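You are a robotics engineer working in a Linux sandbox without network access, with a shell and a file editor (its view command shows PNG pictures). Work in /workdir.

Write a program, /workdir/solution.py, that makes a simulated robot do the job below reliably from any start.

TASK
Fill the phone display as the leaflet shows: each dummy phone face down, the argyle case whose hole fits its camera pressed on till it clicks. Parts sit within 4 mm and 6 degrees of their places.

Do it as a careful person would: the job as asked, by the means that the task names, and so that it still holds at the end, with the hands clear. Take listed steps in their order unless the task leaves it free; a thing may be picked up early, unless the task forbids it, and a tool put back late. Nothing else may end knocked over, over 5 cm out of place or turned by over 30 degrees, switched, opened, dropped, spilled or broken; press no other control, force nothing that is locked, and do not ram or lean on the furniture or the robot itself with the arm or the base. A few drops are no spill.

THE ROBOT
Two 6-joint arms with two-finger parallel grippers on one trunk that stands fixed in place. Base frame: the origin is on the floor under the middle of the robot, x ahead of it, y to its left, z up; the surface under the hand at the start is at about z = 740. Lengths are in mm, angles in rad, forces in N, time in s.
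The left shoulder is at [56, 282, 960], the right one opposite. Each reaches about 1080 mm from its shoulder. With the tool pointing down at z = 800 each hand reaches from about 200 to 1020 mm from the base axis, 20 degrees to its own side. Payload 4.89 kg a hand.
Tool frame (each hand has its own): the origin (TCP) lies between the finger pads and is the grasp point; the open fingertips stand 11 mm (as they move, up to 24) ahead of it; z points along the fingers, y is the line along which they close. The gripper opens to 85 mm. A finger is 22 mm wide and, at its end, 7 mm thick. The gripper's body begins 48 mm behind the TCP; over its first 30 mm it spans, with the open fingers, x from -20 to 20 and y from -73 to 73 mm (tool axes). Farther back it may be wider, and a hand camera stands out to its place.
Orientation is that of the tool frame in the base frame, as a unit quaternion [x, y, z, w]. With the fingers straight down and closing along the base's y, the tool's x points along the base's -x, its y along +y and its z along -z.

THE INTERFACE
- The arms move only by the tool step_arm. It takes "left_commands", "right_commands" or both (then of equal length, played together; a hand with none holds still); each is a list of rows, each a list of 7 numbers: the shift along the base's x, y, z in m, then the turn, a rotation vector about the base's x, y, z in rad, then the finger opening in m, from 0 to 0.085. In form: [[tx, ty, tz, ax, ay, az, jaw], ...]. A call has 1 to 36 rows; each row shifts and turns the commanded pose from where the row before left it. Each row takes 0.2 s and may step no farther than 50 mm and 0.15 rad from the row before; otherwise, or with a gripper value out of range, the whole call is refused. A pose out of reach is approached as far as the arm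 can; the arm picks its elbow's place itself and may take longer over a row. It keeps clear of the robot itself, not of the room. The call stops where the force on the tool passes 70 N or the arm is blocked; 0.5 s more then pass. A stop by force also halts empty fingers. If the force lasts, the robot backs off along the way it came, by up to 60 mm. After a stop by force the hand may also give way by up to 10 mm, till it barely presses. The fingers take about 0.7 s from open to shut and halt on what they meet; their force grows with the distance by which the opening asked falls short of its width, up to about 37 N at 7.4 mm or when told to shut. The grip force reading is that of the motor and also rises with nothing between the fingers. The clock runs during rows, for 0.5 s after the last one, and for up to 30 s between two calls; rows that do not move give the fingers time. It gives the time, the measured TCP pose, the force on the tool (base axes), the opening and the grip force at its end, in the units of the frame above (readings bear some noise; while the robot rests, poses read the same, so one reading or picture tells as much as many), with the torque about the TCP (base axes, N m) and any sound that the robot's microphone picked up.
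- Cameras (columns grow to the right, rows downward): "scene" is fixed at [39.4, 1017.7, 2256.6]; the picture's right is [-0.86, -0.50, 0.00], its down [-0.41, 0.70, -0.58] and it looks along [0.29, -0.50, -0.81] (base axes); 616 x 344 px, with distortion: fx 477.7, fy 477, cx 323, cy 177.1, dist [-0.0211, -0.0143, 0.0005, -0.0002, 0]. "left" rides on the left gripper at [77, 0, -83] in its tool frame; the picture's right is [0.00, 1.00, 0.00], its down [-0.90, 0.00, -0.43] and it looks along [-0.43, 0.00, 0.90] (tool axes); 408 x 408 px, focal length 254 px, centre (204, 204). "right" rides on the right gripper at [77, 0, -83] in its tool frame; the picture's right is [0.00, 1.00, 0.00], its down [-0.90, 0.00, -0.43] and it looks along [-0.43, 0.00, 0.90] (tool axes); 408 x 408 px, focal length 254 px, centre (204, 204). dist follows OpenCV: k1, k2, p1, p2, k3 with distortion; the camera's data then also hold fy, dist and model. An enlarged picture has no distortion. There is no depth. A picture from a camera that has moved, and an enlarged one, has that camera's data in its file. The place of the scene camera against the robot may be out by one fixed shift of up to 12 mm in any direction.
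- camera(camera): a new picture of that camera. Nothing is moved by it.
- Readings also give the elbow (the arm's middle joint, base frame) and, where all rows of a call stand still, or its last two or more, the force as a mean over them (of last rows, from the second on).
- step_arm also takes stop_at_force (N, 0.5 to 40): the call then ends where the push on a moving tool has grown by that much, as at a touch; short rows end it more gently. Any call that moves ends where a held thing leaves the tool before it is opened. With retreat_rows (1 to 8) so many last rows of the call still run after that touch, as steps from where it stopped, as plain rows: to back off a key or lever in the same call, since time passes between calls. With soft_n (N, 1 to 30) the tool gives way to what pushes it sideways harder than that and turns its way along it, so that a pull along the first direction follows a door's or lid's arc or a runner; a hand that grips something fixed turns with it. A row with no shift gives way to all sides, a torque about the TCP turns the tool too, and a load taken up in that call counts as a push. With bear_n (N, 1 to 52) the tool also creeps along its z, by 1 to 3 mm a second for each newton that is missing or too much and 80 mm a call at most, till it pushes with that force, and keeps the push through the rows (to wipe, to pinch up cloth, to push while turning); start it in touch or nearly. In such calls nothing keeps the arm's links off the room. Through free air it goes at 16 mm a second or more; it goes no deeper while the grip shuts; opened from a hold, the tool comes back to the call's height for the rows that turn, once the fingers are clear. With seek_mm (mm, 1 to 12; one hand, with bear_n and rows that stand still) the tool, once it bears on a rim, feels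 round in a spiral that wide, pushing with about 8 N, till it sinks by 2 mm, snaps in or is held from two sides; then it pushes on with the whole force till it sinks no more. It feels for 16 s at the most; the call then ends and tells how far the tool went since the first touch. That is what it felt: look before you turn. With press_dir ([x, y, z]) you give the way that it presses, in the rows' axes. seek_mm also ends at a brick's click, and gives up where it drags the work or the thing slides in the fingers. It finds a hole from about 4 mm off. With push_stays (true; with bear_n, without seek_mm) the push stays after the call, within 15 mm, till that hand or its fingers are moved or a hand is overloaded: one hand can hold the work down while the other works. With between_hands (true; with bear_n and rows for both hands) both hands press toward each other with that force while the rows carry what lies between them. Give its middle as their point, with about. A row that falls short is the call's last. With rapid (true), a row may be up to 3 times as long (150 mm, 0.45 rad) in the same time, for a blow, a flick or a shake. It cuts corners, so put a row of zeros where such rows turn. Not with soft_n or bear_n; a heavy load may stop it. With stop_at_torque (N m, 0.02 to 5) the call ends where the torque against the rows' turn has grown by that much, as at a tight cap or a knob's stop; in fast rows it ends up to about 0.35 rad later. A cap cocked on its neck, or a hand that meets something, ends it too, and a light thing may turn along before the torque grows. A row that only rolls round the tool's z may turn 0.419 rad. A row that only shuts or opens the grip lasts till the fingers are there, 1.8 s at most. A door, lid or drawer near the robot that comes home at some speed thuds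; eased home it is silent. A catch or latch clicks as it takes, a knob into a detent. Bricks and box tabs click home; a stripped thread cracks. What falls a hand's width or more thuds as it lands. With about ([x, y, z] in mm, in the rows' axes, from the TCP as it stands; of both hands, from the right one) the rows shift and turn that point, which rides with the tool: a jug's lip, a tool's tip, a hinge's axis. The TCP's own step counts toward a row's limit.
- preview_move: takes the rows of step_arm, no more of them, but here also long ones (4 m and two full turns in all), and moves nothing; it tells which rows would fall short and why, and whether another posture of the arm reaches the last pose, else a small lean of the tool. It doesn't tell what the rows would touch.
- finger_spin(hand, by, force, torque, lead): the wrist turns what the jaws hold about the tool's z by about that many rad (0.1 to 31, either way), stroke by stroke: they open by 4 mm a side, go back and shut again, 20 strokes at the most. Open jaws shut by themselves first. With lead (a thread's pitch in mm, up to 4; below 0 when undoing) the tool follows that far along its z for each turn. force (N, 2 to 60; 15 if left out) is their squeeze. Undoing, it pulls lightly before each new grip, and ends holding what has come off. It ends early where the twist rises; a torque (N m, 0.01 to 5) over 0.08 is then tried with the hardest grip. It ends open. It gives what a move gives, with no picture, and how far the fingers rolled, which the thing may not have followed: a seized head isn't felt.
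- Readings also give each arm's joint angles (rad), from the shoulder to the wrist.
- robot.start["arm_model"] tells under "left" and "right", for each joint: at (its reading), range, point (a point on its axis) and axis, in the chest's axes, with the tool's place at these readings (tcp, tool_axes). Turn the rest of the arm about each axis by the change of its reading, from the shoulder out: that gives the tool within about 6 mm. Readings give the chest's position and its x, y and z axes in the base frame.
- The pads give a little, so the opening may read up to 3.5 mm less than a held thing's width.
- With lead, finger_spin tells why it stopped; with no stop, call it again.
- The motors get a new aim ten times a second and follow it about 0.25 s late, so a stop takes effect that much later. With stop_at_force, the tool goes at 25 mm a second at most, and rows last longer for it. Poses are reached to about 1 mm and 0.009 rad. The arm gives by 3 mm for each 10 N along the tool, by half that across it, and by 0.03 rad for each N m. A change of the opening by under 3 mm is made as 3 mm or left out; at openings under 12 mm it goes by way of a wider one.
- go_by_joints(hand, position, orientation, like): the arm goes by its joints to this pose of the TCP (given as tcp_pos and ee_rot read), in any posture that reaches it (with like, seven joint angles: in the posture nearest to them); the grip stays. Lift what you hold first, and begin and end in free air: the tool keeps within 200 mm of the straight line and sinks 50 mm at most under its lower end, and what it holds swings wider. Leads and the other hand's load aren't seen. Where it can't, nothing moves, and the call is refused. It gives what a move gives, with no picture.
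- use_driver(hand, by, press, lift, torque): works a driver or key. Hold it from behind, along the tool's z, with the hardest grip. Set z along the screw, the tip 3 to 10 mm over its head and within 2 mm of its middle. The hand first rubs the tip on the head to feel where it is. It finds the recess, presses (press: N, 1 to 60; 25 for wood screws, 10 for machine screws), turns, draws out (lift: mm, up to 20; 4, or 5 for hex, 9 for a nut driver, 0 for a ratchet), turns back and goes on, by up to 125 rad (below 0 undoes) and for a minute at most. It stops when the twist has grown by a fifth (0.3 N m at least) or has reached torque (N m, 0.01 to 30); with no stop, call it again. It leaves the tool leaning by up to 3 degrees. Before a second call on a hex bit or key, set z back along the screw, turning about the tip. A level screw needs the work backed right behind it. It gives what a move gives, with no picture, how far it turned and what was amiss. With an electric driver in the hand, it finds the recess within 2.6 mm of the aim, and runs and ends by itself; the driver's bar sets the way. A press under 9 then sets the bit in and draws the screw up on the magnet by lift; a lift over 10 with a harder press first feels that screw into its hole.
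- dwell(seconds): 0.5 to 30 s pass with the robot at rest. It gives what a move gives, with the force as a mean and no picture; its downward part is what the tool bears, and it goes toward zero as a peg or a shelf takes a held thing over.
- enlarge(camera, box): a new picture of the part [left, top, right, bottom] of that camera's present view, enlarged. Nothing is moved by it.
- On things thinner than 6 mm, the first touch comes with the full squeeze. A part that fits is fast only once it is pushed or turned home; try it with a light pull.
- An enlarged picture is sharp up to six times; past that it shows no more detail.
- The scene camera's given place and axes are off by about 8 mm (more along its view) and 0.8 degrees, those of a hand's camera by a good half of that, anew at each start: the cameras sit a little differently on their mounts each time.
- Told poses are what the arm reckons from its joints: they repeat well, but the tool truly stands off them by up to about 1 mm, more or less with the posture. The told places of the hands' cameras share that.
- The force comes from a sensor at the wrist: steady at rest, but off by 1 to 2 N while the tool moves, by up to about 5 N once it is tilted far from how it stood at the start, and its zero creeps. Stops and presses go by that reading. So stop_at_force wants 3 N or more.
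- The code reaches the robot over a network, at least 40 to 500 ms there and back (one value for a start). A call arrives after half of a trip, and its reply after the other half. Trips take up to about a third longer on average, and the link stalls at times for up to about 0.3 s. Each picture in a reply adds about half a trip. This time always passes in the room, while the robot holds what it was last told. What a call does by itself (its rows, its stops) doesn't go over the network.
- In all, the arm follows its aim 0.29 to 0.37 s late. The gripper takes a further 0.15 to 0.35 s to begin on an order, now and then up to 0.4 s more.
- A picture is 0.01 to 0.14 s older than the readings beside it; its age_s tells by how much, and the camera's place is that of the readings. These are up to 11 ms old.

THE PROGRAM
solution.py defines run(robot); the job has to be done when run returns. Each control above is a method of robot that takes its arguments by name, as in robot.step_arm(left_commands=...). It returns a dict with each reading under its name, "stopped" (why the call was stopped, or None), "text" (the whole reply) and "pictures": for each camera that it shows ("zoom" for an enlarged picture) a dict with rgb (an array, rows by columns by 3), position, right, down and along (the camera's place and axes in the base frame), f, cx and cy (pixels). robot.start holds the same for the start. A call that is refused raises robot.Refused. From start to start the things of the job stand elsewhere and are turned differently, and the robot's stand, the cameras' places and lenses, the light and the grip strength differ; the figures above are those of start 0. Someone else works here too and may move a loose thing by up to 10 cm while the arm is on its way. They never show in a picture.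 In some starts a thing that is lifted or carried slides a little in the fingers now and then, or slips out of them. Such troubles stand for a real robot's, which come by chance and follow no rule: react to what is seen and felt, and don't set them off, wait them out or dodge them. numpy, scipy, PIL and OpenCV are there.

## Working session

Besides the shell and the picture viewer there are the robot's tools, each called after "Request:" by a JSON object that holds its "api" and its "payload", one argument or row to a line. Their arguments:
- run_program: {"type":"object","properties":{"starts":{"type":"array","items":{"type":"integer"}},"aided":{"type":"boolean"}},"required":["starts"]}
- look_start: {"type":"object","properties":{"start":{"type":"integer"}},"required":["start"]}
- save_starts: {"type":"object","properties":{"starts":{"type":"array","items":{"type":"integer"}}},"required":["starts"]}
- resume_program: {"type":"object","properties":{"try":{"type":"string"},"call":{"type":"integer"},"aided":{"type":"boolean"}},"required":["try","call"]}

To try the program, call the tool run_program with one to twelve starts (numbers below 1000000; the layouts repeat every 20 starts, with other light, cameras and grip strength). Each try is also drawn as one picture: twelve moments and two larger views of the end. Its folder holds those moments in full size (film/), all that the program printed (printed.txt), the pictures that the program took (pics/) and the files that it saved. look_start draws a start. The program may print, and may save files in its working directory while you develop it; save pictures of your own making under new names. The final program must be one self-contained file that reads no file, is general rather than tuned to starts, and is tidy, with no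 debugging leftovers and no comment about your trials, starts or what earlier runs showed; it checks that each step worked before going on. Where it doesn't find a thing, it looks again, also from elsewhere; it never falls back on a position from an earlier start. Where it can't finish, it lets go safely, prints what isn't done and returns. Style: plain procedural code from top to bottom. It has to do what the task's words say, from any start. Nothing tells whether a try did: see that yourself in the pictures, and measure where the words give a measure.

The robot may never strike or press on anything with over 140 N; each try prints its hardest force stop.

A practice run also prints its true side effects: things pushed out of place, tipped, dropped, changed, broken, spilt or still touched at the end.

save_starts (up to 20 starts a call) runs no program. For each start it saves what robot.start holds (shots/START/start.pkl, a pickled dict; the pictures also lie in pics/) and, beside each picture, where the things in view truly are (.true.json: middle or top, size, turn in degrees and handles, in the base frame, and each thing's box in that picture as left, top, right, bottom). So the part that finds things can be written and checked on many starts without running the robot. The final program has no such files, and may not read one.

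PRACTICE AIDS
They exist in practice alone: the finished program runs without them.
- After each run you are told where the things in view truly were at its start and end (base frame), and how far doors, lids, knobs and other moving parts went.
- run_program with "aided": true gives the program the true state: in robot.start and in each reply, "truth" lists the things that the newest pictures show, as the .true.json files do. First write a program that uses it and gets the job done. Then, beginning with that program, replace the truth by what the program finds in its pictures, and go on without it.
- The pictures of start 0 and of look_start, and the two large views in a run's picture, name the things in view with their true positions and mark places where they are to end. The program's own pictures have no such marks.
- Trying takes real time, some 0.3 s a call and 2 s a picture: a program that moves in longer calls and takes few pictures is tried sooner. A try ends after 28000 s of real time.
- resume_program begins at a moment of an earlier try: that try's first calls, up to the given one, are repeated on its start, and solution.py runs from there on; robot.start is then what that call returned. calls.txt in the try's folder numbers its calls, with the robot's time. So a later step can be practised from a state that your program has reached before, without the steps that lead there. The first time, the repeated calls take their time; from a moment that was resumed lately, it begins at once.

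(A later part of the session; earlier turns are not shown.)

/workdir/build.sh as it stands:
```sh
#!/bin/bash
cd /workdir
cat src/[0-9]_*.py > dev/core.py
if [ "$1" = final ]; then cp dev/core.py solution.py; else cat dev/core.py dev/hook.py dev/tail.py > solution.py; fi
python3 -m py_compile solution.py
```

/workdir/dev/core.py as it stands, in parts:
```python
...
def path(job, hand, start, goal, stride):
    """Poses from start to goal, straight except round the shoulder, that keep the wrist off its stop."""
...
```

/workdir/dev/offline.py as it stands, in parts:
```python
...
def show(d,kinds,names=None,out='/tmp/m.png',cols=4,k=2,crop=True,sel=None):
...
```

```bash
cd /workdir && cat src/6_plans.py src/7_handling.py src/9_main.py
```

```text
# ---------------------------------------------------------------- choosing arm and grip

def grip_pose(width, along, pitch, flip=0, clearance=2.5):
    """The tool in a part's frame, with the fingertips at this opening just above the underside."""
    height = clearance + 11.0 * abs(np.sin(np.radians(pitch)))
    return shift(along, 0, height) @ turn("z", flip) @ turn("y", pitch) @ DOWN @ shift(z=-fingertip(width))


def strain(job, hand, pose):
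    """How awkward it is for this arm to work at this pose and to look at it from above."""
    if not in_reach(job, hand, pose, raised(pose, 50.0), raised(pose, LOOK_HEIGHT)):
        return np.inf
    bearing, span, roll = posture(job, hand, pose)
    crossing = -SIDE[hand] * bearing
    return 0.3 * max(0, crossing - 30) + 0.2 * max(0, 190 - span, span - 780) + 0.3 * max(0, abs(roll) - 150)


def finger_room(job, name, pose, along):
    """The free width for a finger on the part's left and on its right."""
    gaps = np.arange(2.0, 27.0)
    rooms = []
    for side in (1, -1):
        points = apply(pose, [[(along + x, side * (shape(name)[1] + gap), 4.0) for x in (-14, -5, 5, 14)]
                              for gap in gaps])
        blocked = np.zeros(len(gaps), bool)
        for top, half in footprints(job, name):
            blocked |= ((outside(top, half, points) < 0) & (apply(inverse(top), points)[..., 2] < 0)).any(1)
        rooms.append(gaps[blocked].min(initial=gaps[-1]))
    return np.array(rooms)


def ways(job, name, pose, target, flips=(0,)):
    """Each way to take the part from this pose to the target, best first."""
    found = []
    for along in (0, 16, -16):
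        rooms = finger_room(job, name, pose, along)
        for hand, flip, pitch in itertools.product(HANDS, flips, (0, 10, -10, 20, -20)):
            grip = grip_pose(2 * shape(name)[1], along, pitch, flip)
            cost = strain(job, hand, pose @ grip)
            if cost < np.inf:
                cost += strain(job, hand, target @ grip) + 3 * np.maximum(0, 20 - rooms).sum()
                cost += pitch ** 2 / 10 + abs(along) / 4 + 2 * (hand != job["active"])
            if cost < np.inf:
                found.append({"cost": cost, "hand": hand, "grip": grip, "rooms": rooms, "target": target})
    return sorted(found, key=lambda way: way["cost"])


def free_spots(job, name):
    """Poses on the mat with room all round, spread out, the roomiest first."""
    rim = rounded(*shape(name)[:2], 0.0, 20.0)[0]
    middles = grid(job["mat"], MAT_HALF[0], MAT_HALF[1], 15.0).reshape(-1, 3)
    spots = []
    for yaw in heading(job["mat"]) + np.array([0, 60, -60]):
        points = middles[:, None] + apply(turn("z", yaw), rim)
        room = np.min([outside(top, half, points).min(1) for top, half in footprints(job, name)], 0)
        room[outside(job["mat"], MAT_HALF, points).max(1) > -8.0] = 0.0
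        room = np.minimum(room, 50.0) - 0.01 * np.linalg.norm(middles - job["mat"][:3, 3], axis=1)
        while room.max() > 18.0:
            middle = middles[room.argmax()]
            spots.append(level(*middle, yaw))
            room[np.linalg.norm(middles - middle, axis=1) < 70.0] = 0.0
    return spots


def choose_way(job, name, target, aside=False):
    """The best way to the target; or to a spot on the mat, if the target is better reached from there."""
    pose = job["parts"][name]
    options = [] if aside else ways(job, name, pose, target)
    if not options or options[0]["cost"] > 30.0:
        for spot in free_spots(job, name):
            onward = ways(job, name, spot, target)
            if onward and not close(spot, pose, 30.0, 20.0):
                options += [{**way, "cost": way["cost"] + onward[0]["cost"] + 30.0}
                            for way in ways(job, name, pose, spot, (0, 180))[:3]]
    for way in sorted(options, key=lambda option: option["cost"])[:12]:
        hand, pick, drop = way["hand"], pose @ way["grip"], way["target"] @ way["grip"]
        take_turn(job, hand)
        if route_clear(job, hand, [raised(pick, LOOK_HEIGHT), pick, raised(pick, 50.0), raised(drop, 45.0), drop]):
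            return way
    raise Trouble(f"neither arm can move the {name}")

# ---------------------------------------------------------------- handling

def inspect(job, name, hand):
    """Look at the part from above and from both sides, and note its exact pose."""
    believed = job["parts"][name]
    views = [look_at(job, apply(believed, [0, 0, 12.0]), 190.0, [hand, *HANDS])]
    if name not in note_parts(job, views):
        search(job, name)
        raise Trouble("it was not where it had been")
    guess = job["parts"][name]
    for side in (70.0, -70.0):
        views.append(look_at(job, apply(guess, [0, 0, 12.0]) + [0, side, 0], 190.0, [hand, *HANDS]))
    job["parts"][name] = locate(job, views, name, guess)
    report("inspect", name, job["parts"][name], [likeness(view, name, job["parts"][name]) for view in views], views, inverse(job["parts"][name]) @ guess)
    return views


def confirm(job, name, way, views):
    """Come close over the grip and make sure that the part still lies there."""
    hand, pose = way["hand"], job["parts"][name]
    travel(job, hand, raised(pose @ way["grip"], LOOK_HEIGHT))
    go(job, hand, raised(pose @ way["grip"], 45.0))
    view = look(job, hand)
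    seen = fit([view], name, pose, FLAT, (2.5, 1.5, 1.0))
    report("confirm", name, seen, [likeness(view, name, seen), support(view, name, seen), colour_miss(view, name, seen), mark_contrast(view, name, seen)], [view], inverse(pose) @ seen)
    if likeness(view, name, seen) < LIKE_ENOUGH or not close(seen, pose, 3.5, 3.0):
        raise Trouble("it does not lie as it did")


def grasp(job, name, way):
    """Lower the fingers beside the part, close them, and lift it."""
    hand, width = way["hand"], 2 * shape(name)[1]
    margins = np.clip((way["rooms"] - 8.0) / 2, 2.0, 8.0)
    goal = job["parts"][name] @ shift(y=(margins[0] - margins[1]) / 2) @ way["grip"]
    job["jaw"][hand] = width + margins.sum()
    go(job, hand, goal @ shift(z=-35.0))
    go(job, hand, goal @ shift(z=-16.0), within=1.0)
    if touch(job, hand, goal, 4.0, 5.0) and distance(tool(job, hand), goal) > 4.0:
        raise Trouble("a finger met something on the way down")
    set_jaw(job, hand, 0.0)
    if abs(opening(job, hand) - width) > 3.5:
        raise Trouble("the fingers did not close on its sides")
    job["held"] = {"name": name, "hand": hand, "grip": way["grip"], "from": job["parts"].pop(name)}
    go(job, hand, raised(tool(job, hand), max(20.0, CARRY_Z - job["held"]["from"][2, 3])), 15.0)


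def still_held(job):
    held = job["held"]
    return held is not None and abs(opening(job, held["hand"]) - 2 * shape(held["name"])[1]) < 4.0


def measure_grip(job, view):
    """See how the part now sits in the fingers."""
    name = job["held"]["name"]
    if not still_held(job):
        raise Trouble("it slipped out of the fingers")
    expected = view["tool"] @ inverse(job["held"]["grip"])
    pose = fit([view], name, expected, UNMOVED, (1.5, 1.0, 1.0))
    best = 1.15 * agreement([view], name, pose) + 0.03
    first = best
    for x, z, pitch in itertools.product((0, -5, 5, -11, 11), (0, -4), (0, -7, 7)):
        other = fit([view], name, expected @ shift(x, 0, z) @ turn("y", pitch), SLIPPED)
        if agreement([view], name, other) > best:
            pose, best = other, agreement([view], name, other)
    report("grip", name, pose, [first, best, support(view, name, pose), clarity(view, name, pose).round(2)], [view], inverse(expected) @ pose)
    if support(view, name, pose) < 0.15:
        raise Trouble("it could not be made out in the fingers")
    job["held"]["grip"] = inverse(pose) @ view["tool"]


def hover(job, target, height, within=2.0):
    go(job, job["held"]["hand"], raised(target, height) @ job["held"]["grip"], 35.0, within)


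def lay_down(job, target):
    """Lower the held part until it touches, and let go."""
    name, hand, grip = (job["held"][key] for key in ("name", "hand", "grip"))
    touched = touch(job, hand, raised(target, -6.0) @ grip)
    job["parts"][name] = tool(job, hand) @ inverse(grip)
    report("laid", name, job["parts"][name], [touched], [], inverse(target) @ job["parts"][name])
    set_jaw(job, hand, 2 * shape(name)[1] + 12.0)
    job["held"] = None
    rise(job, hand, tool(job, hand)[2, 3] + 30.0)
    job["jaw"][hand] = OPEN


def put_on(job, spot):
    """Carry the held part to a free spot and lay it there."""
    hover(job, spot, max(15.0, CARRY_Z - spot[2, 3]))
    hover(job, spot, 18.0)
    lay_down(job, spot)


def put_in_pocket(job, seat):
    """Carry the held part to its seat on the display, measuring both anew from close by, and lay it there."""
    name, hand = job["held"]["name"], job["held"]["hand"]
    low = 11.0 if name in PHONES else 20.0
    for height in (CARRY_Z - job["display"][2, 3], low):
        hover(job, job["display"] @ seat, height)
        view = look(job, hand)
        measure_grip(job, view)
        if not track_display(job, view):
            job["display lost"] = True
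            raise Trouble("the display is not where it was")
        report("display", "display", job["display"], [], [view])
    hover(job, job["display"] @ seat, low, 0.4)
    lay_down(job, job["display"] @ seat)


def let_go(job):
    """After trouble: put back what is still held, and get the open hand clear."""
    held = job["held"]
    if still_held(job):
        try:
            put_on(job, held["from"])
        except Trouble as trouble:
            print(f"{held['name']}: {trouble}")
    if still_held(job):
        here = tool(job, held["hand"]) @ inverse(held["grip"])
        lay_down(job, raised(here, TABLE_Z - here[2, 3]))
    if job["held"] is not None:
        here = tool(job, held["hand"]) @ inverse(held["grip"])
        job["parts"][held["name"]], job["held"] = level(*here[:2, 3], job["mat"][2, 3], heading(here)), None
    hand = job["active"]
    if job["jaw"][hand] == 0.0:
        set_jaw(job, hand, min(OPEN, opening(job, hand) + 12.0))
    rise(job, hand, TABLE_Z + 110.0)
    set_jaw(job, hand, OPEN)


def bring(job, name, seat, aside=False):
    """Take the part to its seat on the display, by way of a spot on the mat if need be."""
    for _ in range(3):
        if name not in job["parts"]:
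            search(job, name)
        target = job["display"] @ seat
        views = inspect(job, name, choose_way(job, name, target, aside)["hand"])
        way = choose_way(job, name, target, aside)
        confirm(job, name, way, views)
        report("way", name, way["target"], [way["cost"], hand, way["rooms"], way["target"] is target], [], way["grip"])
        grasp(job, name, way)
        measure_grip(job, look(job, way["hand"]))
        if way["target"] is target:
            put_in_pocket(job, seat)
            return
        put_on(job, way["target"])
        if aside:
            return
    raise Trouble("no arm got it to the display")


def check_pocket(job, name):
    """Look at the part's pocket; give the part's pose on the display if it lies about there, else None."""
    seat = pocket(place_of(name))
    view = look_at(job, apply(job["display"] @ seat, [-20.0, 0, 0]), 170.0, [job["active"], *HANDS])
    if not track_display(job, view):
        job["display lost"] = True
        raise Trouble("the display is not where it was")
    pose = fit([view], name, job["display"] @ seat, FLAT)
    report("pocket", name, pose, [likeness(view, name, pose), support(view, name, pose), colour_miss(view, name, pose), mark_contrast(view, name, pose)], [view], inverse(job["display"] @ seat) @ pose)
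    if support(view, name, pose) < 0.15:
        return None
    job["parts"][name] = pose
    return inverse(job["display"]) @ pose


def press(job, name):
    """Press the case down with the fingertips until it clicks."""
    top = job["display"] @ pocket(place_of(name)) @ shift(z=14.0)
    options = []
    for hand, along, pitch in itertools.product(HANDS, (0, 11, -11), (0, 10, -10, 20, -20)):
        pose = top @ grip_pose(20.0, along, pitch, clearance=0.0)
        cost = strain(job, hand, pose) + abs(pitch) + abs(along + 11 * np.sign(pitch)) / 2
        options.append((cost + 5 * (hand != job["active"]), hand, pose))
    _, hand, pose = min(options, key=lambda option: option[0])
    travel(job, hand, raised(pose, 50.0))
    set_jaw(job, hand, 20.0)
    go(job, hand, raised(pose, 14.0))
    touch(job, hand, raised(pose, -6.0))
    report("touch", name, tool(job, hand), [], [], inverse(pose) @ tool(job, hand))
    for force in (34, 48):
        if not job["clicked"]:
            play(job, hand, still(job, hand, 14), bear_n=force, soft_n=3, press_dir=[0, 0, -1])
    report("pressed", name, tool(job, hand), [job["clicked"]], [], inverse(pose) @ tool(job, hand))
    rise(job, hand, pose[2, 3] + 40.0)
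    job["jaw"][hand] = OPEN
    if not job["clicked"]:
        raise Trouble("it did not click")

# ---------------------------------------------------------------- the job

def report(*args):
    pass


def new_job(robot):
    start = robot.start
    return {"robot": robot, "reading": start, "jaw": dict.fromkeys(HANDS, OPEN), "active": HANDS[0],
            "shoulder": {hand: np.add(start["arm_model"][hand]["point"][0], start["chest position"]) for hand in HANDS},
            "mount": {hand: np.zeros(6) for hand in HANDS}, "mat tone": dict.fromkeys(HANDS, tones(MAT_COLOUR)),
            "display": None, "display lost": False, "mat": None, "parts": {}, "held": None, "done": [],
            "clicked": False}


def get_bearings(job):
    """Find the display, calibrate both hand cameras on it, and look for the parts."""
    find_display(job)
    for hand in HANDS:
        calibrate(job, hand)
        print('CAL', hand, job['mount'][hand].round(2), job['display'][:3,3].round(2), heading(job['display']))
    job["mat"] = job["display"] @ shift(MAT_X, 0, -PLATE_THICKNESS)
    survey(job, -140, 380)
    for name, pose in job["parts"].items():
        report("survey", name, pose, [], [])


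def seat_phone(job, name):
    seat = pocket(place_of(name))
    bring(job, name, seat)
    pose = check_pocket(job, name)
    if pose is None or not close(pose, seat, 2.2, 2.0):
        raise Trouble("it does not lie well in its pocket")


def fit_case(job, name):
    seat, phone = pocket(place_of(name)), PHONES[place_of(name)]
    if name in job["parts"] and close(job["parts"][name], job["display"] @ seat, 50.0, 181.0):
        bring(job, name, seat, aside=True)
    under = check_pocket(job, phone)
    if under is None or not close(under, seat, 3.5, 3.5):
        job["done"].remove(phone)
        persist(job, seat_phone, phone)
        under = inverse(job["display"]) @ job["parts"][phone]
    job["clicked"] = False
    bring(job, name, level(*(0.7 * under[:2, 3] + 0.3 * seat[:2, 3]), 0.0, 0.7 * heading(under)))
    pose = check_pocket(job, name)
    if pose is None or not close(pose, seat, 5.0, 3.5):
        raise Trouble("it does not lie well on its phone")
    press(job, name)


def persist(job, step, name):
    """Do a step, starting it afresh after each trouble."""
    for _ in range(8):
        try:
            step(job, name)
            job["done"].append(name)
            return
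        except Trouble as trouble:
            print(f"{name}: {trouble}; trying again")
            let_go(job)
    raise Trouble(f"gave up on the {name}")


def run(robot):
    job = new_job(robot)
    for hand in HANDS:
        draw_back(job, hand)
    get_bearings(job)
    for name in PHONES:
        persist(job, seat_phone, name)
    for name in CASES:
        persist(job, fit_case, name)
    for hand in HANDS:
        park(job, hand)
```

```bash
cd /workdir && sed -i 's/\[way\["cost"\], hand, way\["rooms"\]/[way["cost"], way["hand"], way["rooms"]/' src/7_handling.py && ./build.sh && cat dev/hook.py dev/tail.py dev/offline.py dev/logs.py dev/mont.py; ls runs; python3 /tmp/a.py
```

```text
_NAME={'white dummy phone':'white phone','gold dummy phone':'gold phone','black dummy phone':'black phone','green dummy phone':'green phone','red dummy phone':'red phone',
'small grey argyle case':'grey case','small blue argyle case':'blue case','small pink argyle case':'pink case','small purple argyle case':'purple case','small clear argyle case':'clear case','phone display':'display'}
_REC=[]
def _hook(rec): _REC.append(rec)
def _six(p):
    return np.r_[p[:3,3],Rotation.from_matrix(p[:3,:3]).as_rotvec(degrees=True)]
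def report(kind,name,pose,values,views,rel=None):
    import pickle
    rec=_REC[0]; t={_NAME.get(k):v for k,v in rec.truth.items()}.get(name)
    f=lambda a:'('+' '.join(f'{x:.1f}' for x in a)+')'
    s=f"#{rec.n} {kind:8s}{name:12s} {f(pose[:3,3])} h{heading(pose):.1f} s{slope(pose):.1f}"
    if t and kind in('inspect','confirm','grip','survey','pocket','display'):
        c=apply(pose,[0,0,-2.25 if name=='display' else 7 if name in PHONES else 6.5])
        s+=f" err{f(c-t['centre'])} dh{wrap(heading(pose)-t['yaw']-90):.1f} T{t.get('tilt')}"
    if rel is not None: s+=' rel'+f(_six(rel))
    s+=' '+' '.join(f'{v:.2f}' if isinstance(v,(float,np.floating)) else str(v) for v in values)
    print(s,flush=True)
    with open('fits.pkl','ab') as g:
        pickle.dump(dict(kind=kind,name=name,pose=pose,n=rec.n,truth=t,rel=rel,values=values,views=[{k:(v[k].astype(np.uint8) if k=='rgb' else v[k]) for k in('camera','tool','f','centre','rgb','free')}|{'mat':tones(v['smooth'][0,0])-v['tones'][0,0]} for v in views]),g)


# ======== development recorder ========
import pickle as _pk, time as _tm
class _Rec:
    def __init__(s, robot):
        s._r = robot; s.start = robot.start; s.Refused = robot.Refused
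        s._f = open('log.pkl', 'wb'); _pk.dump(('start', {}, robot.start), s._f); s.truth = {}; s.n = 0
    def __getattr__(s, name):
        def call(**kw):
            try:
                r = getattr(s._r, name)(**kw)
            except s.Refused as e:
                _pk.dump((name, kw, str(e)), s._f); s._f.flush(); raise
            s.n += 1
            _pk.dump((name, kw, r), s._f); s._f.flush()
            for t in r.get('truth') or []: s.truth[t['name']] = t
            return r
        return call
_run = run
def run(robot):
    r = _Rec(robot)
    if '_hook' in globals(): _hook(r)
    t = _tm.process_time()
    _run(r)
    print('CPU', round(_tm.process_time() - t, 1))
"""Rebuild views from a logged run."""
import sys,re,glob,pickle,numpy as np
sys.path.insert(0,'/workdir/dev')
from logs import load
import core as C
from scipy.spatial.transform import Rotation
NAME={'white dummy phone':'white phone','gold dummy phone':'gold phone','black dummy phone':'black phone','green dummy phone':'green phone','red dummy phone':'red phone',
'small grey argyle case':'grey case','small blue argyle case':'blue case','small pink argyle case':'pink case','small purple argyle case':'purple case','small clear argyle case':'clear case','phone display':'display'}
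class Fake:
    def __init__(s,r): s.r=r
    def camera(s,camera): return s.r
def truth_pose(t):
    n=NAME[t['name']]; c=np.array(t['centre'],float)
    if n=='display': return C.level(c[0],c[1],c[2]+2,t['yaw']+90)
    return C.level(c[0],c[1],c[2]-(7 if 'phone' in n else 6.4),t['yaw']+90)
def views(d):
    L=load(d); txt=open(d+'/printed.txt').read()
    job=C.new_job(type('R',(),{'start':L[0][2]}))
    for h,m,p,y in re.findall(r'CAL (\w+) \[(.*?)\] \[(.*?)\] (\S+)',txt):
        job['mount'][h]=np.array(m.split(),float); job['display']=C.level(*np.array(p.split(),float),float(y))
    out=[];T={}
    for i,(n,kw,r) in enumerate(L):
        if isinstance(r,str): continue
        if 'left_tcp_pos' in r: job['reading']=r
        now={NAME[t['name']]:t for t in r.get('truth') or [] if t['name'] in NAME}
        T.update(now)
        if n=='camera':
            job['robot']=Fake(r); v=C.look(job,kw['camera']); v['hand']=kw['camera']; v['call']=i; v['truth']=dict(T); v['now']=now; v['width']=C.opening(job,kw['camera']); out.append(v)
    return job,out,T
import cv2
def overlay(v,n,p,k=4,pad=14,mask=False,crop=True):
    tb=C.probes(v,n,p); px=C.project(v,C.apply(p,tb[:,:3]))
    im=np.clip(v['rgb'],0,255).astype(np.uint8)[...,::-1].copy()
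    if mask: im[cv2.Canny(v['free'],50,100)>0]=(0,255,255)
    x0,y0=np.clip(px.min(0)-pad,0,400).astype(int); x1,y1=np.clip(px.max(0)+pad,8,408).astype(int)
    if not crop: x0=y0=0;x1=y1=408
    im=cv2.resize(im[y0:y1,x0:x1],None,fx=k,fy=k,interpolation=cv2.INTER_CUBIC)
    out,off,st,seen=C.find_edges(v,p,tb,2.0)
    f=lambda q:tuple(((q-[x0,y0]+.5)*k-.5).round().astype(int))
    for q,o,d,s,se in zip(px,out,off,st,seen):
        cv2.circle(im,f(q),1,(0,255,0) if se else (128,128,128),-1)
        if s>0.05 and abs(d)>.4: cv2.circle(im,f(q+o*d),1,(0,0,255),-1)
    return im
def fits(d):
    out=[]
    with open(d+'/fits.pkl','rb') as f:
        while True:
            try: r=pickle.load(f)
            except EOFError: break
            for v in r['views']:
                v['rgb']=v['rgb'].astype(np.float32); v['smooth']=cv2.GaussianBlur(v['rgb'],(0,0),0.6); v['tones']=C.tones(v['smooth'])-v['mat']
            out.append(r)
    return out
def show(d,kinds,names=None,out='/tmp/m.png',cols=4,k=2,crop=True,sel=None):
    from mont import mont
    I=[]
    for r in fits(d):
        if r['kind'] in kinds and (not names or r['name'] in names) and (not sel or r['n'] in sel):
            for v in r['views']:
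                im=overlay(v,r['name'],r['pose'],k,25,True,crop); cv2.putText(im,f"{r['n']} {r['kind']}",(2,12),0,.45,(255,255,255)); I.append(im)
    mont(I,out,cols)
import pickle,sys
def load(d):
    out=[]
    with open(d+'/log.pkl','rb') as f:
        while True:
            try: out.append(pickle.load(f))
            except EOFError: break
    return out
if __name__=='__main__':
    L=load(sys.argv[1]); a=int(sys.argv[2]) if len(sys.argv)>2 else 0; b=int(sys.argv[3]) if len(sys.argv)>3 else len(L)
    for i,(n,kw,r) in list(enumerate(L))[a:b]:
        k={x:(len(v) if x.endswith('commands') else v) for x,v in kw.items()}
        if isinstance(r,str): print(i,n,k,'REFUSED',r); continue
        s=''
        for h in ('left','right'):
            if h+'_tcp_pos' in r and (h+'_commands' in kw or n in('start','dwell')):
                s+=f" {h} {r[h+'_tcp_pos']} F{r[h+'_ft_force']} w{r[h+'_gripper_width']} g{r[h+'_grasp_force']} q{r[h+'_joint angles']}"
        heard=[l for l in r.get('text','').split('\n') if 'heard' in l]
        print(i,n,k,r.get('time'),s,r.get('stopped') or '',heard or '')
import sys,cv2,numpy as np
def mont(files,out,cols=3,size=None,label=False):
    ims=[cv2.imread(f) if isinstance(f,str) else f for f in files]
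    if size: ims=[cv2.resize(i,None,fx=size,fy=size,interpolation=cv2.INTER_CUBIC if size>1 else cv2.INTER_AREA) for i in ims]
    h=max(i.shape[0] for i in ims); w=max(i.shape[1] for i in ims)
    rows=(len(ims)+cols-1)//cols
    W=np.zeros((rows*h,cols*w,3),np.uint8)
    for k,i in enumerate(ims):
        if i.ndim==2: i=np.dstack([i]*3)
        W[k//cols*h:k//cols*h+i.shape[0],k%cols*w:k%cols*w+i.shape[1]]=i
    cv2.imwrite(out,W)
if __name__=='__main__':
    mont(sys.argv[4:],sys.argv[1],int(sys.argv[2]),float(sys.argv[3]))
002_start1
003_start0
004_start9
005_start9
006_start9
007_start9
008_start9
009_start1
010_start1
010_start3
011_start0
011_start10
011_start11
011_start12
011_start2
011_start4
011_start5
011_start6
011_start7
011_start8
012_start9
013_start9
== 0 [672.6, 267.3, 990.1] [601.2, -184.0, 1093.1] [  39.4 1017.7 2256.6] 477.7 (344, 616, 3) 254.0 [0.0, -0.1, 960.0]
   blueC:619,-372,751/-6/t4 purpleC:597,-225,754/1 greyC:603,-103,754/-87 clearC:603,-17,754/-88 pinkC:603,69,754/-92 work mat:695,115,744/-90 display:773,115,755/-90 leaflet:1025,121,873/-90 blackP:603,161,755/-92 whiteP:603,247,755/-87 redP:603,333,755/-89 greenP:569,422,755/-96 goldP:614,566,753/-71/t9
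== 1 [529.9, 320.8, 1032.9] [553.0, -91.5, 1078.9] [  59.1  928.5 1397.8] 346.2 (344, 616, 3) 254.0 [-0.1, -0.3, 960.1]
   blueC:290,-293,754/-134 purpleC:303,-189,754/-91 greyC:303,-103,754/-87 clearC:303,-17,754/-88 pinkC:303,69,754/-92 leaflet:690,115,873/-90 display:473,115,755/-90 work mat:395,115,744/-90 blackP:303,161,755/-92 whiteP:303,247,755/-87 redP:282,346,755/-89 greenP:303,419,755/-93 goldP:293,580,752/121/t6 blue polishing cloth:659,624,758/0
== 2 [544.0, 134.0, 1062.9] [610.1, -437.8, 1074.8] [ -48.9  648.5 1444.5] 411.6 (344, 616, 3) 254.0 [0.1, -0.1, 959.9]
   purple t-shirt:768,-618,784/0 blueC:386,-501,752/53/t6 purpleC:353,-339,754/-91 greyC:353,-253,754/-87 clearC:353,-167,754/-88 pinkC:353,-81,754/-92 leaflet:740,-35,873/-90 display:523,-35,755/-90 work mat:445,-35,744/-90 blackP:353,11,755/-92 whiteP:353,97,755/-87 redP:353,183,755/-89 greenP:353,269,755/-93 goldP:333,411,754/-106/t11
== 3 [509.8, 232.9, 1068.1] [602.2, -259.3, 1059.6] [ 103.4 1062.6 1569.7] 477.7 (344, 616, 3) 254.0 [-0.2, 0.0, 960.1]
   blueC:693,-370,751/39/t4 purpleC:703,-189,754/-91 greyC:664,-107,754/-89 clearC:703,-17,754/-88 pinkC:703,69,754/-92 work mat:795,115,744/-90 blackP:703,161,755/-92 whiteP:703,247,755/-87 redP:703,333,755/-89 greenP:703,419,755/-93 goldP:748,540,755/-159
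== 4 [613.6, 328.3, 1074.6] [546.1, -126.0, 992.8] [ 271.   779.8 1487.1] 470.8 (344, 616, 3) 254.0 [-0.0, 0.1, 960.0]
   blueC:596,-342,752/99/t9 purpleC:579,-219,754/149 greyC:603,-103,754/-87 clearC:603,-17,754/-88 pinkC:603,69,754/-92 work mat:695,115,744/-90 display:773,115,755/-90 blackP:603,161,755/-92 whiteP:603,247,755/-87 redP:603,333,755/-89 greenP:603,419,755/-93 goldP:665,522,755/126
== 5 [589.5, 289.3, 1007.3] [537.7, -158.5, 1076.7] [ 109.9 -118.4 1838.4] 463.3 (344, 616, 3) 254.0 [0.2, -0.1, 959.8]
   blueC:331,-380,754/-167/t7 purpleC:303,-239,754/-91 greyC:303,-153,754/-87 clearC:248,-61,754/-98 pinkC:303,19,754/-92 leaflet:690,65,873/-90 display:473,65,755/-90 work mat:395,65,744/-90 blackP:303,111,755/-92 whiteP:303,197,755/-87 redP:303,283,755/-89 greenP:265,371,755/98 goldP:388,484,755/-151 blue polishing cloth:659,574,758/0
== 6 [516.2, 306.1, 1030.0] [583.4, -129.2, 1038.7] [  -2.1  872.9 1387.8] 398.1 (344, 616, 3) 254.0 [0.1, 0.1, 960.0]
   blueC:348,-320,753/-44/t7 purpleC:403,-189,754/-91 greyC:403,-103,754/-87 clearC:371,-21,754/95 pinkC:403,69,754/-92 display:573,115,755/-90 work mat:495,115,744/-90 leaflet:790,115,873/-90 blackP:403,161,755/-92 whiteP:403,247,755/-87 redP:403,333,755/-89 greenP:403,419,755/-93 goldP:446,566,754/22/t7
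== 7 [548.2, 115.2, 1072.3] [611.3, -292.9, 992.0] [ 225.7  834.3 1398.5] 367.9 (344, 616, 3) 254.0 [0.0, -0.1, 959.9]
   purple t-shirt:819,-567,784/0 blueC:378,-432,753/111/t8 purpleC:415,-309,754/-77 greyC:403,-203,754/-87 clearC:403,-117,754/-88 pinkC:403,-31,754/-92 leaflet:832,2,873/-88 display:573,15,755/-90 work mat:495,15,744/-90 blackP:403,61,755/-92 whiteP:403,147,755/-87 redP:403,233,755/-89 greenP:403,319,755/-93 goldP:491,438,755/-162
== 8 [662.8, 412.8, 1085.0] [549.9, -107.8, 1032.7] [ 237.1  223.2 1872. ] 390.7 (344, 616, 3) 254.0 [-0.0, 0.0, 959.9]
   blueC:365,-297,754/-167 purpleC:403,-189,754/-91 greyC:403,-103,754/-87 clearC:403,-17,754/-88 pinkC:403,69,754/-92 display:573,115,755/-90 work mat:495,115,744/-90 leaflet:790,115,873/-90 blackP:403,161,755/-92 whiteP:403,247,755/-87 redP:403,333,755/-89 greenP:403,419,755/-93 goldP:418,594,752/-151/t5 blue polishing cloth:759,624,758/0
== 9 [627.5, 301.7, 1080.5] [524.6, -197.0, 992.7] [ 114.1 -355.7 1704.7] 360.8 (344, 616, 3) 254.0 [-0.1, 0.0, 960.2]
   purple t-shirt:818,-468,784/0 blueC:382,-310,754/165 purpleC:403,-189,754/-91 greyC:403,-103,754/-87 clearC:403,-17,754/-88 pinkC:403,69,754/-92 leaflet:790,115,873/-90 display:573,115,755/-90 work mat:495,115,744/-90 blackP:403,161,755/-92 whiteP:403,247,755/-87 redP:403,333,755/-89 greenP:403,419,755/-93 goldP:313,539,752/179/t11
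== 10 [550.5, 105.8, 992.6] [583.4, -401.8, 1081.7] [1.4000e+00 7.0330e+02 1.4008e+03] 373.9 (344, 616, 3) 254.0 [-0.1, -0.0, 960.0]
   purple t-shirt:768,-618,784/0 blueC:377,-473,754/121 purpleC:353,-339,754/-91 greyC:353,-253,754/-87 clearC:353,-167,754/-88 pinkC:353,-81,754/-92 display:523,-35,755/-90 work mat:445,-35,744/-90 leaflet:789,-23,873/-93 blackP:353,11,755/-92 whiteP:353,97,755/-87 redP:353,183,755/-89 greenP:353,269,755/-93 goldP:319,400,755/169
== 11 [648.9, 429.1, 1078.0] [555.8, -74.2, 1034.8] [ 154.2  875.8 1592.3] 411.5 (344, 616, 3) 254.0 [0.1, 0.1, 960.0]
   blueC:352,-269,752/-105/t8 purpleC:403,-139,754/-91 greyC:403,-53,754/-87 clearC:403,33,754/-88 pinkC:403,119,754/-92 display:573,165,755/-90 work mat:495,165,744/-90 leaflet:790,165,873/-90 blackP:403,211,755/-92 whiteP:403,297,755/-87 redP:403,383,755/-89 greenP:403,469,755/-93 goldP:386,644,752/8/t5 blue polishing cloth:759,674,758/0
== 12 [553.2, 91.0, 1027.5] [585.2, -410.1, 1056.4] [ 131.1  730.4 1488. ] 377.5 (344, 616, 3) 254.0 [-0.1, 0.1, 959.8]
   purple t-shirt:768,-568,784/0 blueC:357,-447,751/84/t8 purpleC:337,-336,754/-88 greyC:352,-232,754/-176 clearC:353,-117,754/-88 pinkC:321,-19,754/80 leaflet:740,15,873/-90 display:523,15,755/-90 work mat:445,15,744/-90 blackP:353,61,755/-92 whiteP:353,147,755/-87 redP:353,233,755/-89 greenP:353,319,755/-93 goldP:362,427,755/173
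== 13 [455.8, 474.7, 1018.1] [558.0, -53.0, 1065.6] [  27.    49.2 1862.3] 477.7 (344, 616, 3) 254.0 [0.1, -0.1, 960.1]
   blueC:242,-284,752/-87/t7 purpleC:303,-139,754/-91 greyC:303,-53,754/-87 clearC:303,33,754/-88 pinkC:303,119,754/-92 leaflet:690,165,873/-90 display:473,165,755/-90 work mat:395,165,744/-90 blackP:303,211,755/-92 whiteP:303,297,755/-87 redP:328,373,755/-88 greenP:303,469,755/-93 goldP:332,610,754/-3/t8 blue polishing cloth:659,674,758/0
== 14 [666.6, 232.3, 1041.0] [573.2, -354.4, 1062.6] [  57.2  815.3 1380.7] 358.2 (344, 616, 3) 254.0 [0.0, 0.1, 960.1]
   purple t-shirt:819,-567,784/0 blueC:431,-405,754/28 purpleC:403,-289,754/-91 greyC:403,-203,754/-87 clearC:403,-117,754/-88 pinkC:403,-31,754/-92 leaflet:790,15,873/-90 display:573,15,755/-90 work mat:495,15,744/-90 blackP:403,61,755/-92 whiteP:403,147,755/-87 redP:403,233,755/-89 greenP:403,319,755/-93 goldP:402,491,752/-15/t5 blue polishing cloth:758,524,758/0
== 15 [535.8, 333.4, 1086.9] [540.3, -149.0, 1089.6] [ 119.3  901.6 1455.5] 349.1 (344, 616, 3) 254.0 [-0.0, 0.0, 959.9]
   blueC:432,-256,754/-34 purpleC:453,-139,754/-91 greyC:453,-53,754/-87 clearC:453,33,754/-88 pinkC:453,119,754/-92 work mat:545,165,744/-90 display:623,165,755/-90 blackP:453,211,755/-92 whiteP:453,297,755/-87 redP:468,388,755/-97 greenP:453,469,755/-93 goldP:513,622,753/136/t6
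== 16 [507.2, 238.8, 1076.5] [547.7, -116.4, 1072.9] [ 164.   760.2 1474.8] 385.7 (344, 616, 3) 254.0 [-0.1, 0.1, 960.1]
   blueC:580,-318,754/12 purpleC:603,-189,754/-91 greyC:603,-103,754/-87 clearC:603,-17,754/-88 pinkC:603,69,754/-92 work mat:695,115,744/-90 display:773,115,755/-90 blackP:603,161,755/-92 whiteP:603,247,755/-87 redP:569,337,755/-76 greenP:603,419,755/-93 goldP:571,560,754/-10/t7
== 17 [567.5, 335.6, 989.9] [527.4, -190.6, 1020.7] [ 404.9  955.3 1869.1] 423.8 (344, 616, 3) 254.0 [-0.1, -0.1, 960.0]
   blueC:655,-353,752/-13/t5 purpleC:714,-200,754/-75 greyC:703,-103,754/-87 clearC:703,-17,754/-88 pinkC:703,69,754/-92 work mat:795,115,744/-90 display:873,115,755/-90 blackP:703,161,755/-92 whiteP:703,247,755/-87 redP:703,333,755/-89 greenP:703,419,755/-93 goldP:686,534,755/162
== 18 [676.2, 367.5, 997.4] [534.4, -168.7, 1068.0] [  61.9 -355.2 1716.5] 434.1 (344, 616, 3) 254.0 [-0.1, -0.2, 960.1]
   purpleC:303,-189,754/-91 greyC:303,-103,754/-87 clearC:303,-17,754/-88 pinkC:303,69,754/-92 leaflet:690,115,873/-90 display:473,115,755/-90 blackP:303,161,755/-92 whiteP:303,247,755/-87 redP:303,333,755/-89 greenP:303,419,755/-93 goldP:339,561,754/105/t11 blue polishing cloth:659,624,758/0
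== 19 [636.6, 399.6, 989.5] [595.9, -207.3, 1080.2] [ 241.9  216.8 1837.3] 448.8 (344, 616, 3) 254.0 [-0.0, 0.0, 960.1]
   blueC:569,-316,754/-6 purpleC:692,-254,754/-66 greyC:603,-103,754/-87 clearC:603,-17,754/-88 pinkC:603,69,754/-92 work mat:695,115,744/-90 display:773,115,755/-90 blackP:603,161,755/-92 whiteP:603,247,755/-87 redP:603,333,755/-89 greenP:603,419,755/-93 goldP:594,619,747/-54
```

Request:
{"api": "run_program", "payload": {
  "starts": [9],
  "aided": true
}}

```text
start 9: the program crashed; ended at 293 s after 174 calls; force stops 0; side effects: none; picture: runs/014_start9/film.png
truly, at the start (base frame, mm): white dummy phone middle [403.0, 247.0, 755.0], turned -87.0 degrees; gold dummy phone middle [313.0, 539.0, 752.0], turned 179.0 degrees; black dummy phone middle [403.0, 161.0, 755.0], turned -92.0 degrees; green dummy phone middle [403.0, 419.0, 755.0], turned -93.0 degrees; red dummy phone middle [403.0, 333.0, 755.0], turned -89.0 degrees; small grey argyle case middle [403.0, -103.0, 754.0], turned -87.0 degrees; small blue argyle case middle [382.0, -310.0, 754.0], turned 165.0 degrees; small pink argyle case middle [403.0, 69.0, 754.0], turned -92.0 degrees; small purple argyle case middle [403.0, -189.0, 754.0], turned -91.0 degrees; small clear argyle case middle [403.0, -17.0, 754.0], turned -88.0 degrees; leaflet middle [790.0, 115.0, 873.0], turned -90.0 degrees; phone display middle [573.0, 115.0, 755.0], turned -90.0 degrees; phone work mat middle [495.0, 115.0, 744.0], turned -90.0 degrees; purple t-shirt middle [818.0, -468.0, 784.0], its own corners (two of the hem, then the upper outer ends) [[912.0, -460.0, 743.0], [808.0, -487.0, 742.0], [899.0, -339.0, 752.0], [887.0, -527.0, 741.0]], the middle of its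 top edge [708.0, -436.0, 744.0], 12% lying open
truly, at the end (base frame, mm): white dummy phone middle [580.0, 285.0, 764.0], turned -90.0 degrees; gold dummy phone middle [313.0, 539.0, 752.0], turned 179.0 degrees; black dummy phone middle [403.0, 161.0, 755.0], turned -92.0 degrees; green dummy phone middle [403.0, 419.0, 755.0], turned -93.0 degrees; red dummy phone middle [403.0, 333.0, 755.0], turned -89.0 degrees; small grey argyle case middle [403.0, -103.0, 754.0], turned -87.0 degrees; small blue argyle case middle [382.0, -310.0, 754.0], turned 165.0 degrees; small pink argyle case middle [403.0, 69.0, 754.0], turned -92.0 degrees; small purple argyle case middle [403.0, -189.0, 754.0], turned -91.0 degrees; small clear argyle case middle [403.0, -17.0, 754.0], turned -88.0 degrees
38.7 744.4) h-91.1 s10.9 err(-0.4 -0.2 -0.7) dh-0.1 T11 rel(0.1 -0.5 -0.0 -5.4 0.8 -0.1) 0.61 0.55 0.71
#107 confirm gold phone   (314.2 538.7 744.8) h-91.0 s10.9 err(-0.1 -0.3 -0.3) dh-0.0 T11 rel(0.1 0.3 0.3 0.0 0.0 0.1) 0.10 0.53 1.39 1.68
gold phone: it does not lie as it did; trying again
#116 inspect gold phone   (314.1 538.5 744.7) h-91.1 s11.8 err(-0.3 -0.5 -0.5) dh-0.1 T11 rel(0.3 -0.5 -0.1 -6.4 0.8 -0.2) 0.60 0.54 0.69
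#120 confirm gold phone   (314.2 539.0 744.8) h-91.0 s11.8 err(-0.3 -0.0 -0.3) dh-0.0 T11 rel(-0.5 0.1 0.1 -0.0 -0.0 0.1) 0.11 0.59 1.38 1.67
gold phone: it does not lie as it did; trying again
#129 inspect gold phone   (314.0 538.6 744.6) h-91.2 s9.8 err(-0.2 -0.4 -0.5) dh-0.2 T11 rel(0.1 -0.2 -0.0 -4.0 1.1 -0.2) 0.62 0.54 0.70
#133 confirm gold phone   (314.2 538.8 744.7) h-91.1 s9.9 err(0.0 -0.2 -0.4) dh-0.1 T11 rel(-0.2 0.2 0.1 0.1 -0.1 0.2) 0.10 0.56 1.38 1.63
gold phone: it does not lie as it did; trying again
#142 inspect gold phone   (314.1 538.6 744.4) h-91.3 s10.8 err(-0.2 -0.4 -0.7) dh-0.3 T11 rel(0.1 -0.7 -0.0 -5.5 0.5 0.0) 0.60 0.55 0.69
#146 confirm gold phone   (314.2 539.1 744.7) h-91.1 s10.9 err(-0.1 0.2 -0.5) dh-0.1 T11 rel(-0.6 0.1 0.2 0.0 -0.1 0.2) 0.14 0.61 1.29 1.62
gold phone: it does not lie as it did; trying again
#155 inspect gold phone   (314.1 538.7 744.6) h-91.1 s11.6 err(-0.3 -0.2 -0.5) dh-0.1 T11 rel(0.1 -0.3 0.1 -6.2 0.7 -0.2) 0.61 0.54 0.70
#159 confirm gold phone   (314.4 538.9 744.9) h-91.0 s11.6 err(0.0 -0.0 -0.3) dh-0.0 T11 rel(-0.2 0.4 0.1 -0.0 -0.0 0.1) 0.11 0.56 1.37 1.62
gold phone: it does not lie as it did; trying again
#168 inspect gold phone   (313.9 538.7 744.3) h-91.1 s10.1 err(-0.3 -0.3 -0.8) dh-0.1 T11 rel(-0.1 0.2 0.4 1.7 0.1 0.0) 0.60 0.54 0.71
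#172 confirm gold phone   (314.3 538.5 744.7) h-91.1 s10.2 err(0.0 -0.4 -0.4) dh-0.1 T11 rel(0.2 0.4 0.3 0.1 -0.0 0.0) 0.11 0.56 1.36 1.61
gold phone: it does not lie as it did; trying again
Traceback (most recent call last):
  File "solution.py", line 1185, in run
    _run(r)
    ~~~~^^^
  File "solution.py", line 1135, in run
    persist(job, seat_phone, name)
    ~~~~~~~^^^^^^^^^^^^^^^^^^^^^^^
  File "solution.py", line 1126, in persist
    raise Trouble(f"gave up on the {name}")
<run_path>.Trouble: gave up on the gold phone
```

```bash
cd /workdir && head -40 runs/014_start9/printed.txt && python3 -c "
import sys; sys.path.insert(0,'dev')
import offline as O
O.show('runs/014_start9',['confirm','grip','pocket'],None,'/tmp/m.png',4,1,False)
"
```

```text
CAL left [ 0.29 -1.87 -4.83  0.23  0.21 -0.13] [572.3  114.46 757.27] -0.11249044021211517
CAL right [ 5.44 -4.95 -0.2  -0.36  0.26 -0.12] [571.51 114.92 758.37] 0.24845530911124092
#40 survey  blue case    (381.1 -310.3 746.0) h-104.9 s1.3 err(-0.9 -0.5 -1.5) dh0.1 T0 
#40 survey  red phone    (402.3 332.9 747.9) h0.6 s0.9 err(-0.6 -0.0 -0.1) dh-0.4 T0 
#40 survey  pink case    (402.4 69.3 748.7) h-1.9 s0.7 err(-0.6 0.3 1.2) dh0.1 T0 
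#40 survey  white phone  (402.3 246.7 745.8) h2.9 s0.2 err(-0.7 -0.3 -2.2) dh-0.1 T0 
#40 survey  green phone  (402.5 419.2 750.0) h-3.4 s1.7 err(-0.4 0.4 2.0) dh-0.4 T0 
#40 survey  purple case  (403.0 -189.1 748.1) h-0.8 s0.3 err(-0.1 -0.1 0.6) dh0.2 T0 
#40 survey  black phone  (402.6 161.2 749.3) h-1.9 s1.4 err(-0.5 0.3 1.3) dh0.1 T0 
#40 survey  gold phone   (313.3 539.1 744.9) h-90.9 s7.4 err(-0.6 0.2 -0.1) dh0.1 T11 
#40 survey  grey case    (403.1 -102.8 749.1) h3.0 s0.5 err(0.2 0.2 1.6) dh0.0 T0 
#40 survey  clear case   (402.6 -17.3 749.5) h2.5 s0.7 err(-0.4 -0.2 2.0) dh0.5 T0 
#48 inspect white phone  (402.6 246.6 747.4) h2.9 s0.0 err(-0.4 -0.4 -0.6) dh-0.1 T0 rel(0.0 -0.1 0.1 0.3 -0.2 0.0) 0.75 0.56 0.73
#52 confirm white phone  (402.5 246.3 747.4) h2.9 s0.0 err(-0.5 -0.7 -0.6) dh-0.1 T0 rel(-0.1 -0.2 -0.0 -0.0 -0.0 -0.1) 0.54 0.63 0.53 1.06
#52 way     white phone  (577.8 284.9 758.4) h0.2 s0.0 rel(-0.0 0.0 22.6 0.0 180.0 0.0) 0.00 left [26. 26.] True
#58 grip    white phone  (402.2 245.7 797.4) h2.9 s0.2 err(-0.8 -0.3 -0.6) dh-0.1 T0 rel(-0.6 -0.8 0.7 -0.0 -0.2 -0.2) 0.55 0.55 0.38 [0.16 0.64 0.49 0.57 0.37]
#60 grip    white phone  (578.5 285.3 798.0) h0.0 s0.3 err(-0.5 -0.7 0.0) dh0.0 T0 rel(0.4 -0.1 -0.1 0.0 0.0 -0.0) 0.61 0.61 0.49 [0.18 0.71 0.5  0.62 0.51]
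#60 display display      (572.3 114.3 757.3) h-0.1 s0.0 err(-0.7 -0.7 0.1) dh-0.1 T0 
#62 grip    white phone  (579.5 284.4 768.9) h0.1 s0.4 err(-0.5 -0.7 -0.1) dh0.1 T0 rel(-0.2 0.1 -0.0 -0.0 0.3 0.1) 0.65 0.65 0.59 [0.73 0.57 0.44 0.58 0.39]
#62 display display      (572.4 114.3 757.2) h-0.1 s0.0 err(-0.6 -0.7 -0.0) dh-0.1 T0 
#64 laid    white phone  (579.8 284.2 756.4) h0.1 s0.1 rel(0.2 -0.1 -0.9 -0.1 0.0 0.2) True
#69 pocket  white phone  (579.7 284.3 756.6) h0.1 s0.0 err(-0.3 -0.7 -0.4) dh0.1 T0 rel(0.3 0.0 -0.7 -0.0 -0.0 0.2) 0.71 0.67 0.25 1.56
#77 inspect gold phone   (314.0 538.5 744.7) h-91.2 s10.5 err(-0.2 -0.5 -0.5) dh-0.2 T11 rel(0.0 -0.4 0.0 -5.0 0.8 -0.2) 0.60 0.54 0.69
#81 confirm gold phone   (314.2 538.9 744.7) h-91.1 s10.5 err(-0.1 -0.1 -0.4) dh-0.1 T11 rel(-0.4 0.2 0.0 0.1 -0.0 0.1) 0.11 0.60 1.36 1.64
gold phone: it does not lie as it did; trying again
#90 inspect gold phone   (314.0 538.7 744.6) h-91.2 s11.0 err(-0.3 -0.3 -0.6) dh-0.2 T11 rel(0.1 -0.5 -0.2 -5.6 0.3 -0.1) 0.61 0.55 0.69
#94 confirm gold phone   (314.4 538.7 744.8) h-91.1 s11.0 err(0.1 -0.2 -0.3) dh-0.1 T11 rel(-0.1 0.4 0.1 0.0 -0.0 0.1) 0.10 0.59 1.41 1.64
gold phone: it does not lie as it did; trying again
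#103 inspect gold phone   (314.0 538.7 744.4) h-91.1 s10.9 err(-0.4 -0.2 -0.7) dh-0.1 T11 rel(0.1 -0.5 -0.0 -5.4 0.8 -0.1) 0.61 0.55 0.71
#107 confirm gold phone   (314.2 538.7 744.8) h-91.0 s10.9 err(-0.1 -0.3 -0.3) dh-0.0 T11 rel(0.1 0.3 0.3 0.0 0.0 0.1) 0.10 0.53 1.39 1.68
gold phone: it does not lie as it did; trying again
#116 inspect gold phone   (314.1 538.5 744.7) h-91.1 s11.8 err(-0.3 -0.5 -0.5) dh-0.1 T11 rel(0.3 -0.5 -0.1 -6.4 0.8 -0.2) 0.60 0.54 0.69
#120 confirm gold phone   (314.2 539.0 744.8) h-91.0 s11.8 err(-0.3 -0.0 -0.3) dh-0.0 T11 rel(-0.5 0.1 0.1 -0.0 -0.0 0.1) 0.11 0.59 1.38 1.67
gold phone: it does not lie as it did; trying again
#129 inspect gold phone   (314.0 538.6 744.6) h-91.2 s9.8 err(-0.2 -0.4 -0.5) dh-0.2 T11 rel(0.1 -0.2 -0.0 -4.0 1.1 -0.2) 0.62 0.54 0.70
#133 confirm gold phone   (314.2 538.8 744.7) h-91.1 s9.9 err(0.0 -0.2 -0.4) dh-0.1 T11 rel(-0.2 0.2 0.1 0.1 -0.1 0.2) 0.10 0.56 1.38 1.63
gold phone: it does not lie as it did; trying again
#142 inspect gold phone   (314.1 538.6 744.4) h-91.3 s10.8 err(-0.2 -0.4 -0.7) dh-0.3 T11 rel(0.1 -0.7 -0.0 -5.5 0.5 0.0) 0.60 0.55 0.69
#146 confirm gold phone   (314.2 539.1 744.7) h-91.1 s10.9 err(-0.1 0.2 -0.5) dh-0.1 T11 rel(-0.6 0.1 0.2 0.0 -0.1 0.2) 0.14 0.61 1.29 1.62
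gold phone: it does not lie as it did; trying again
```

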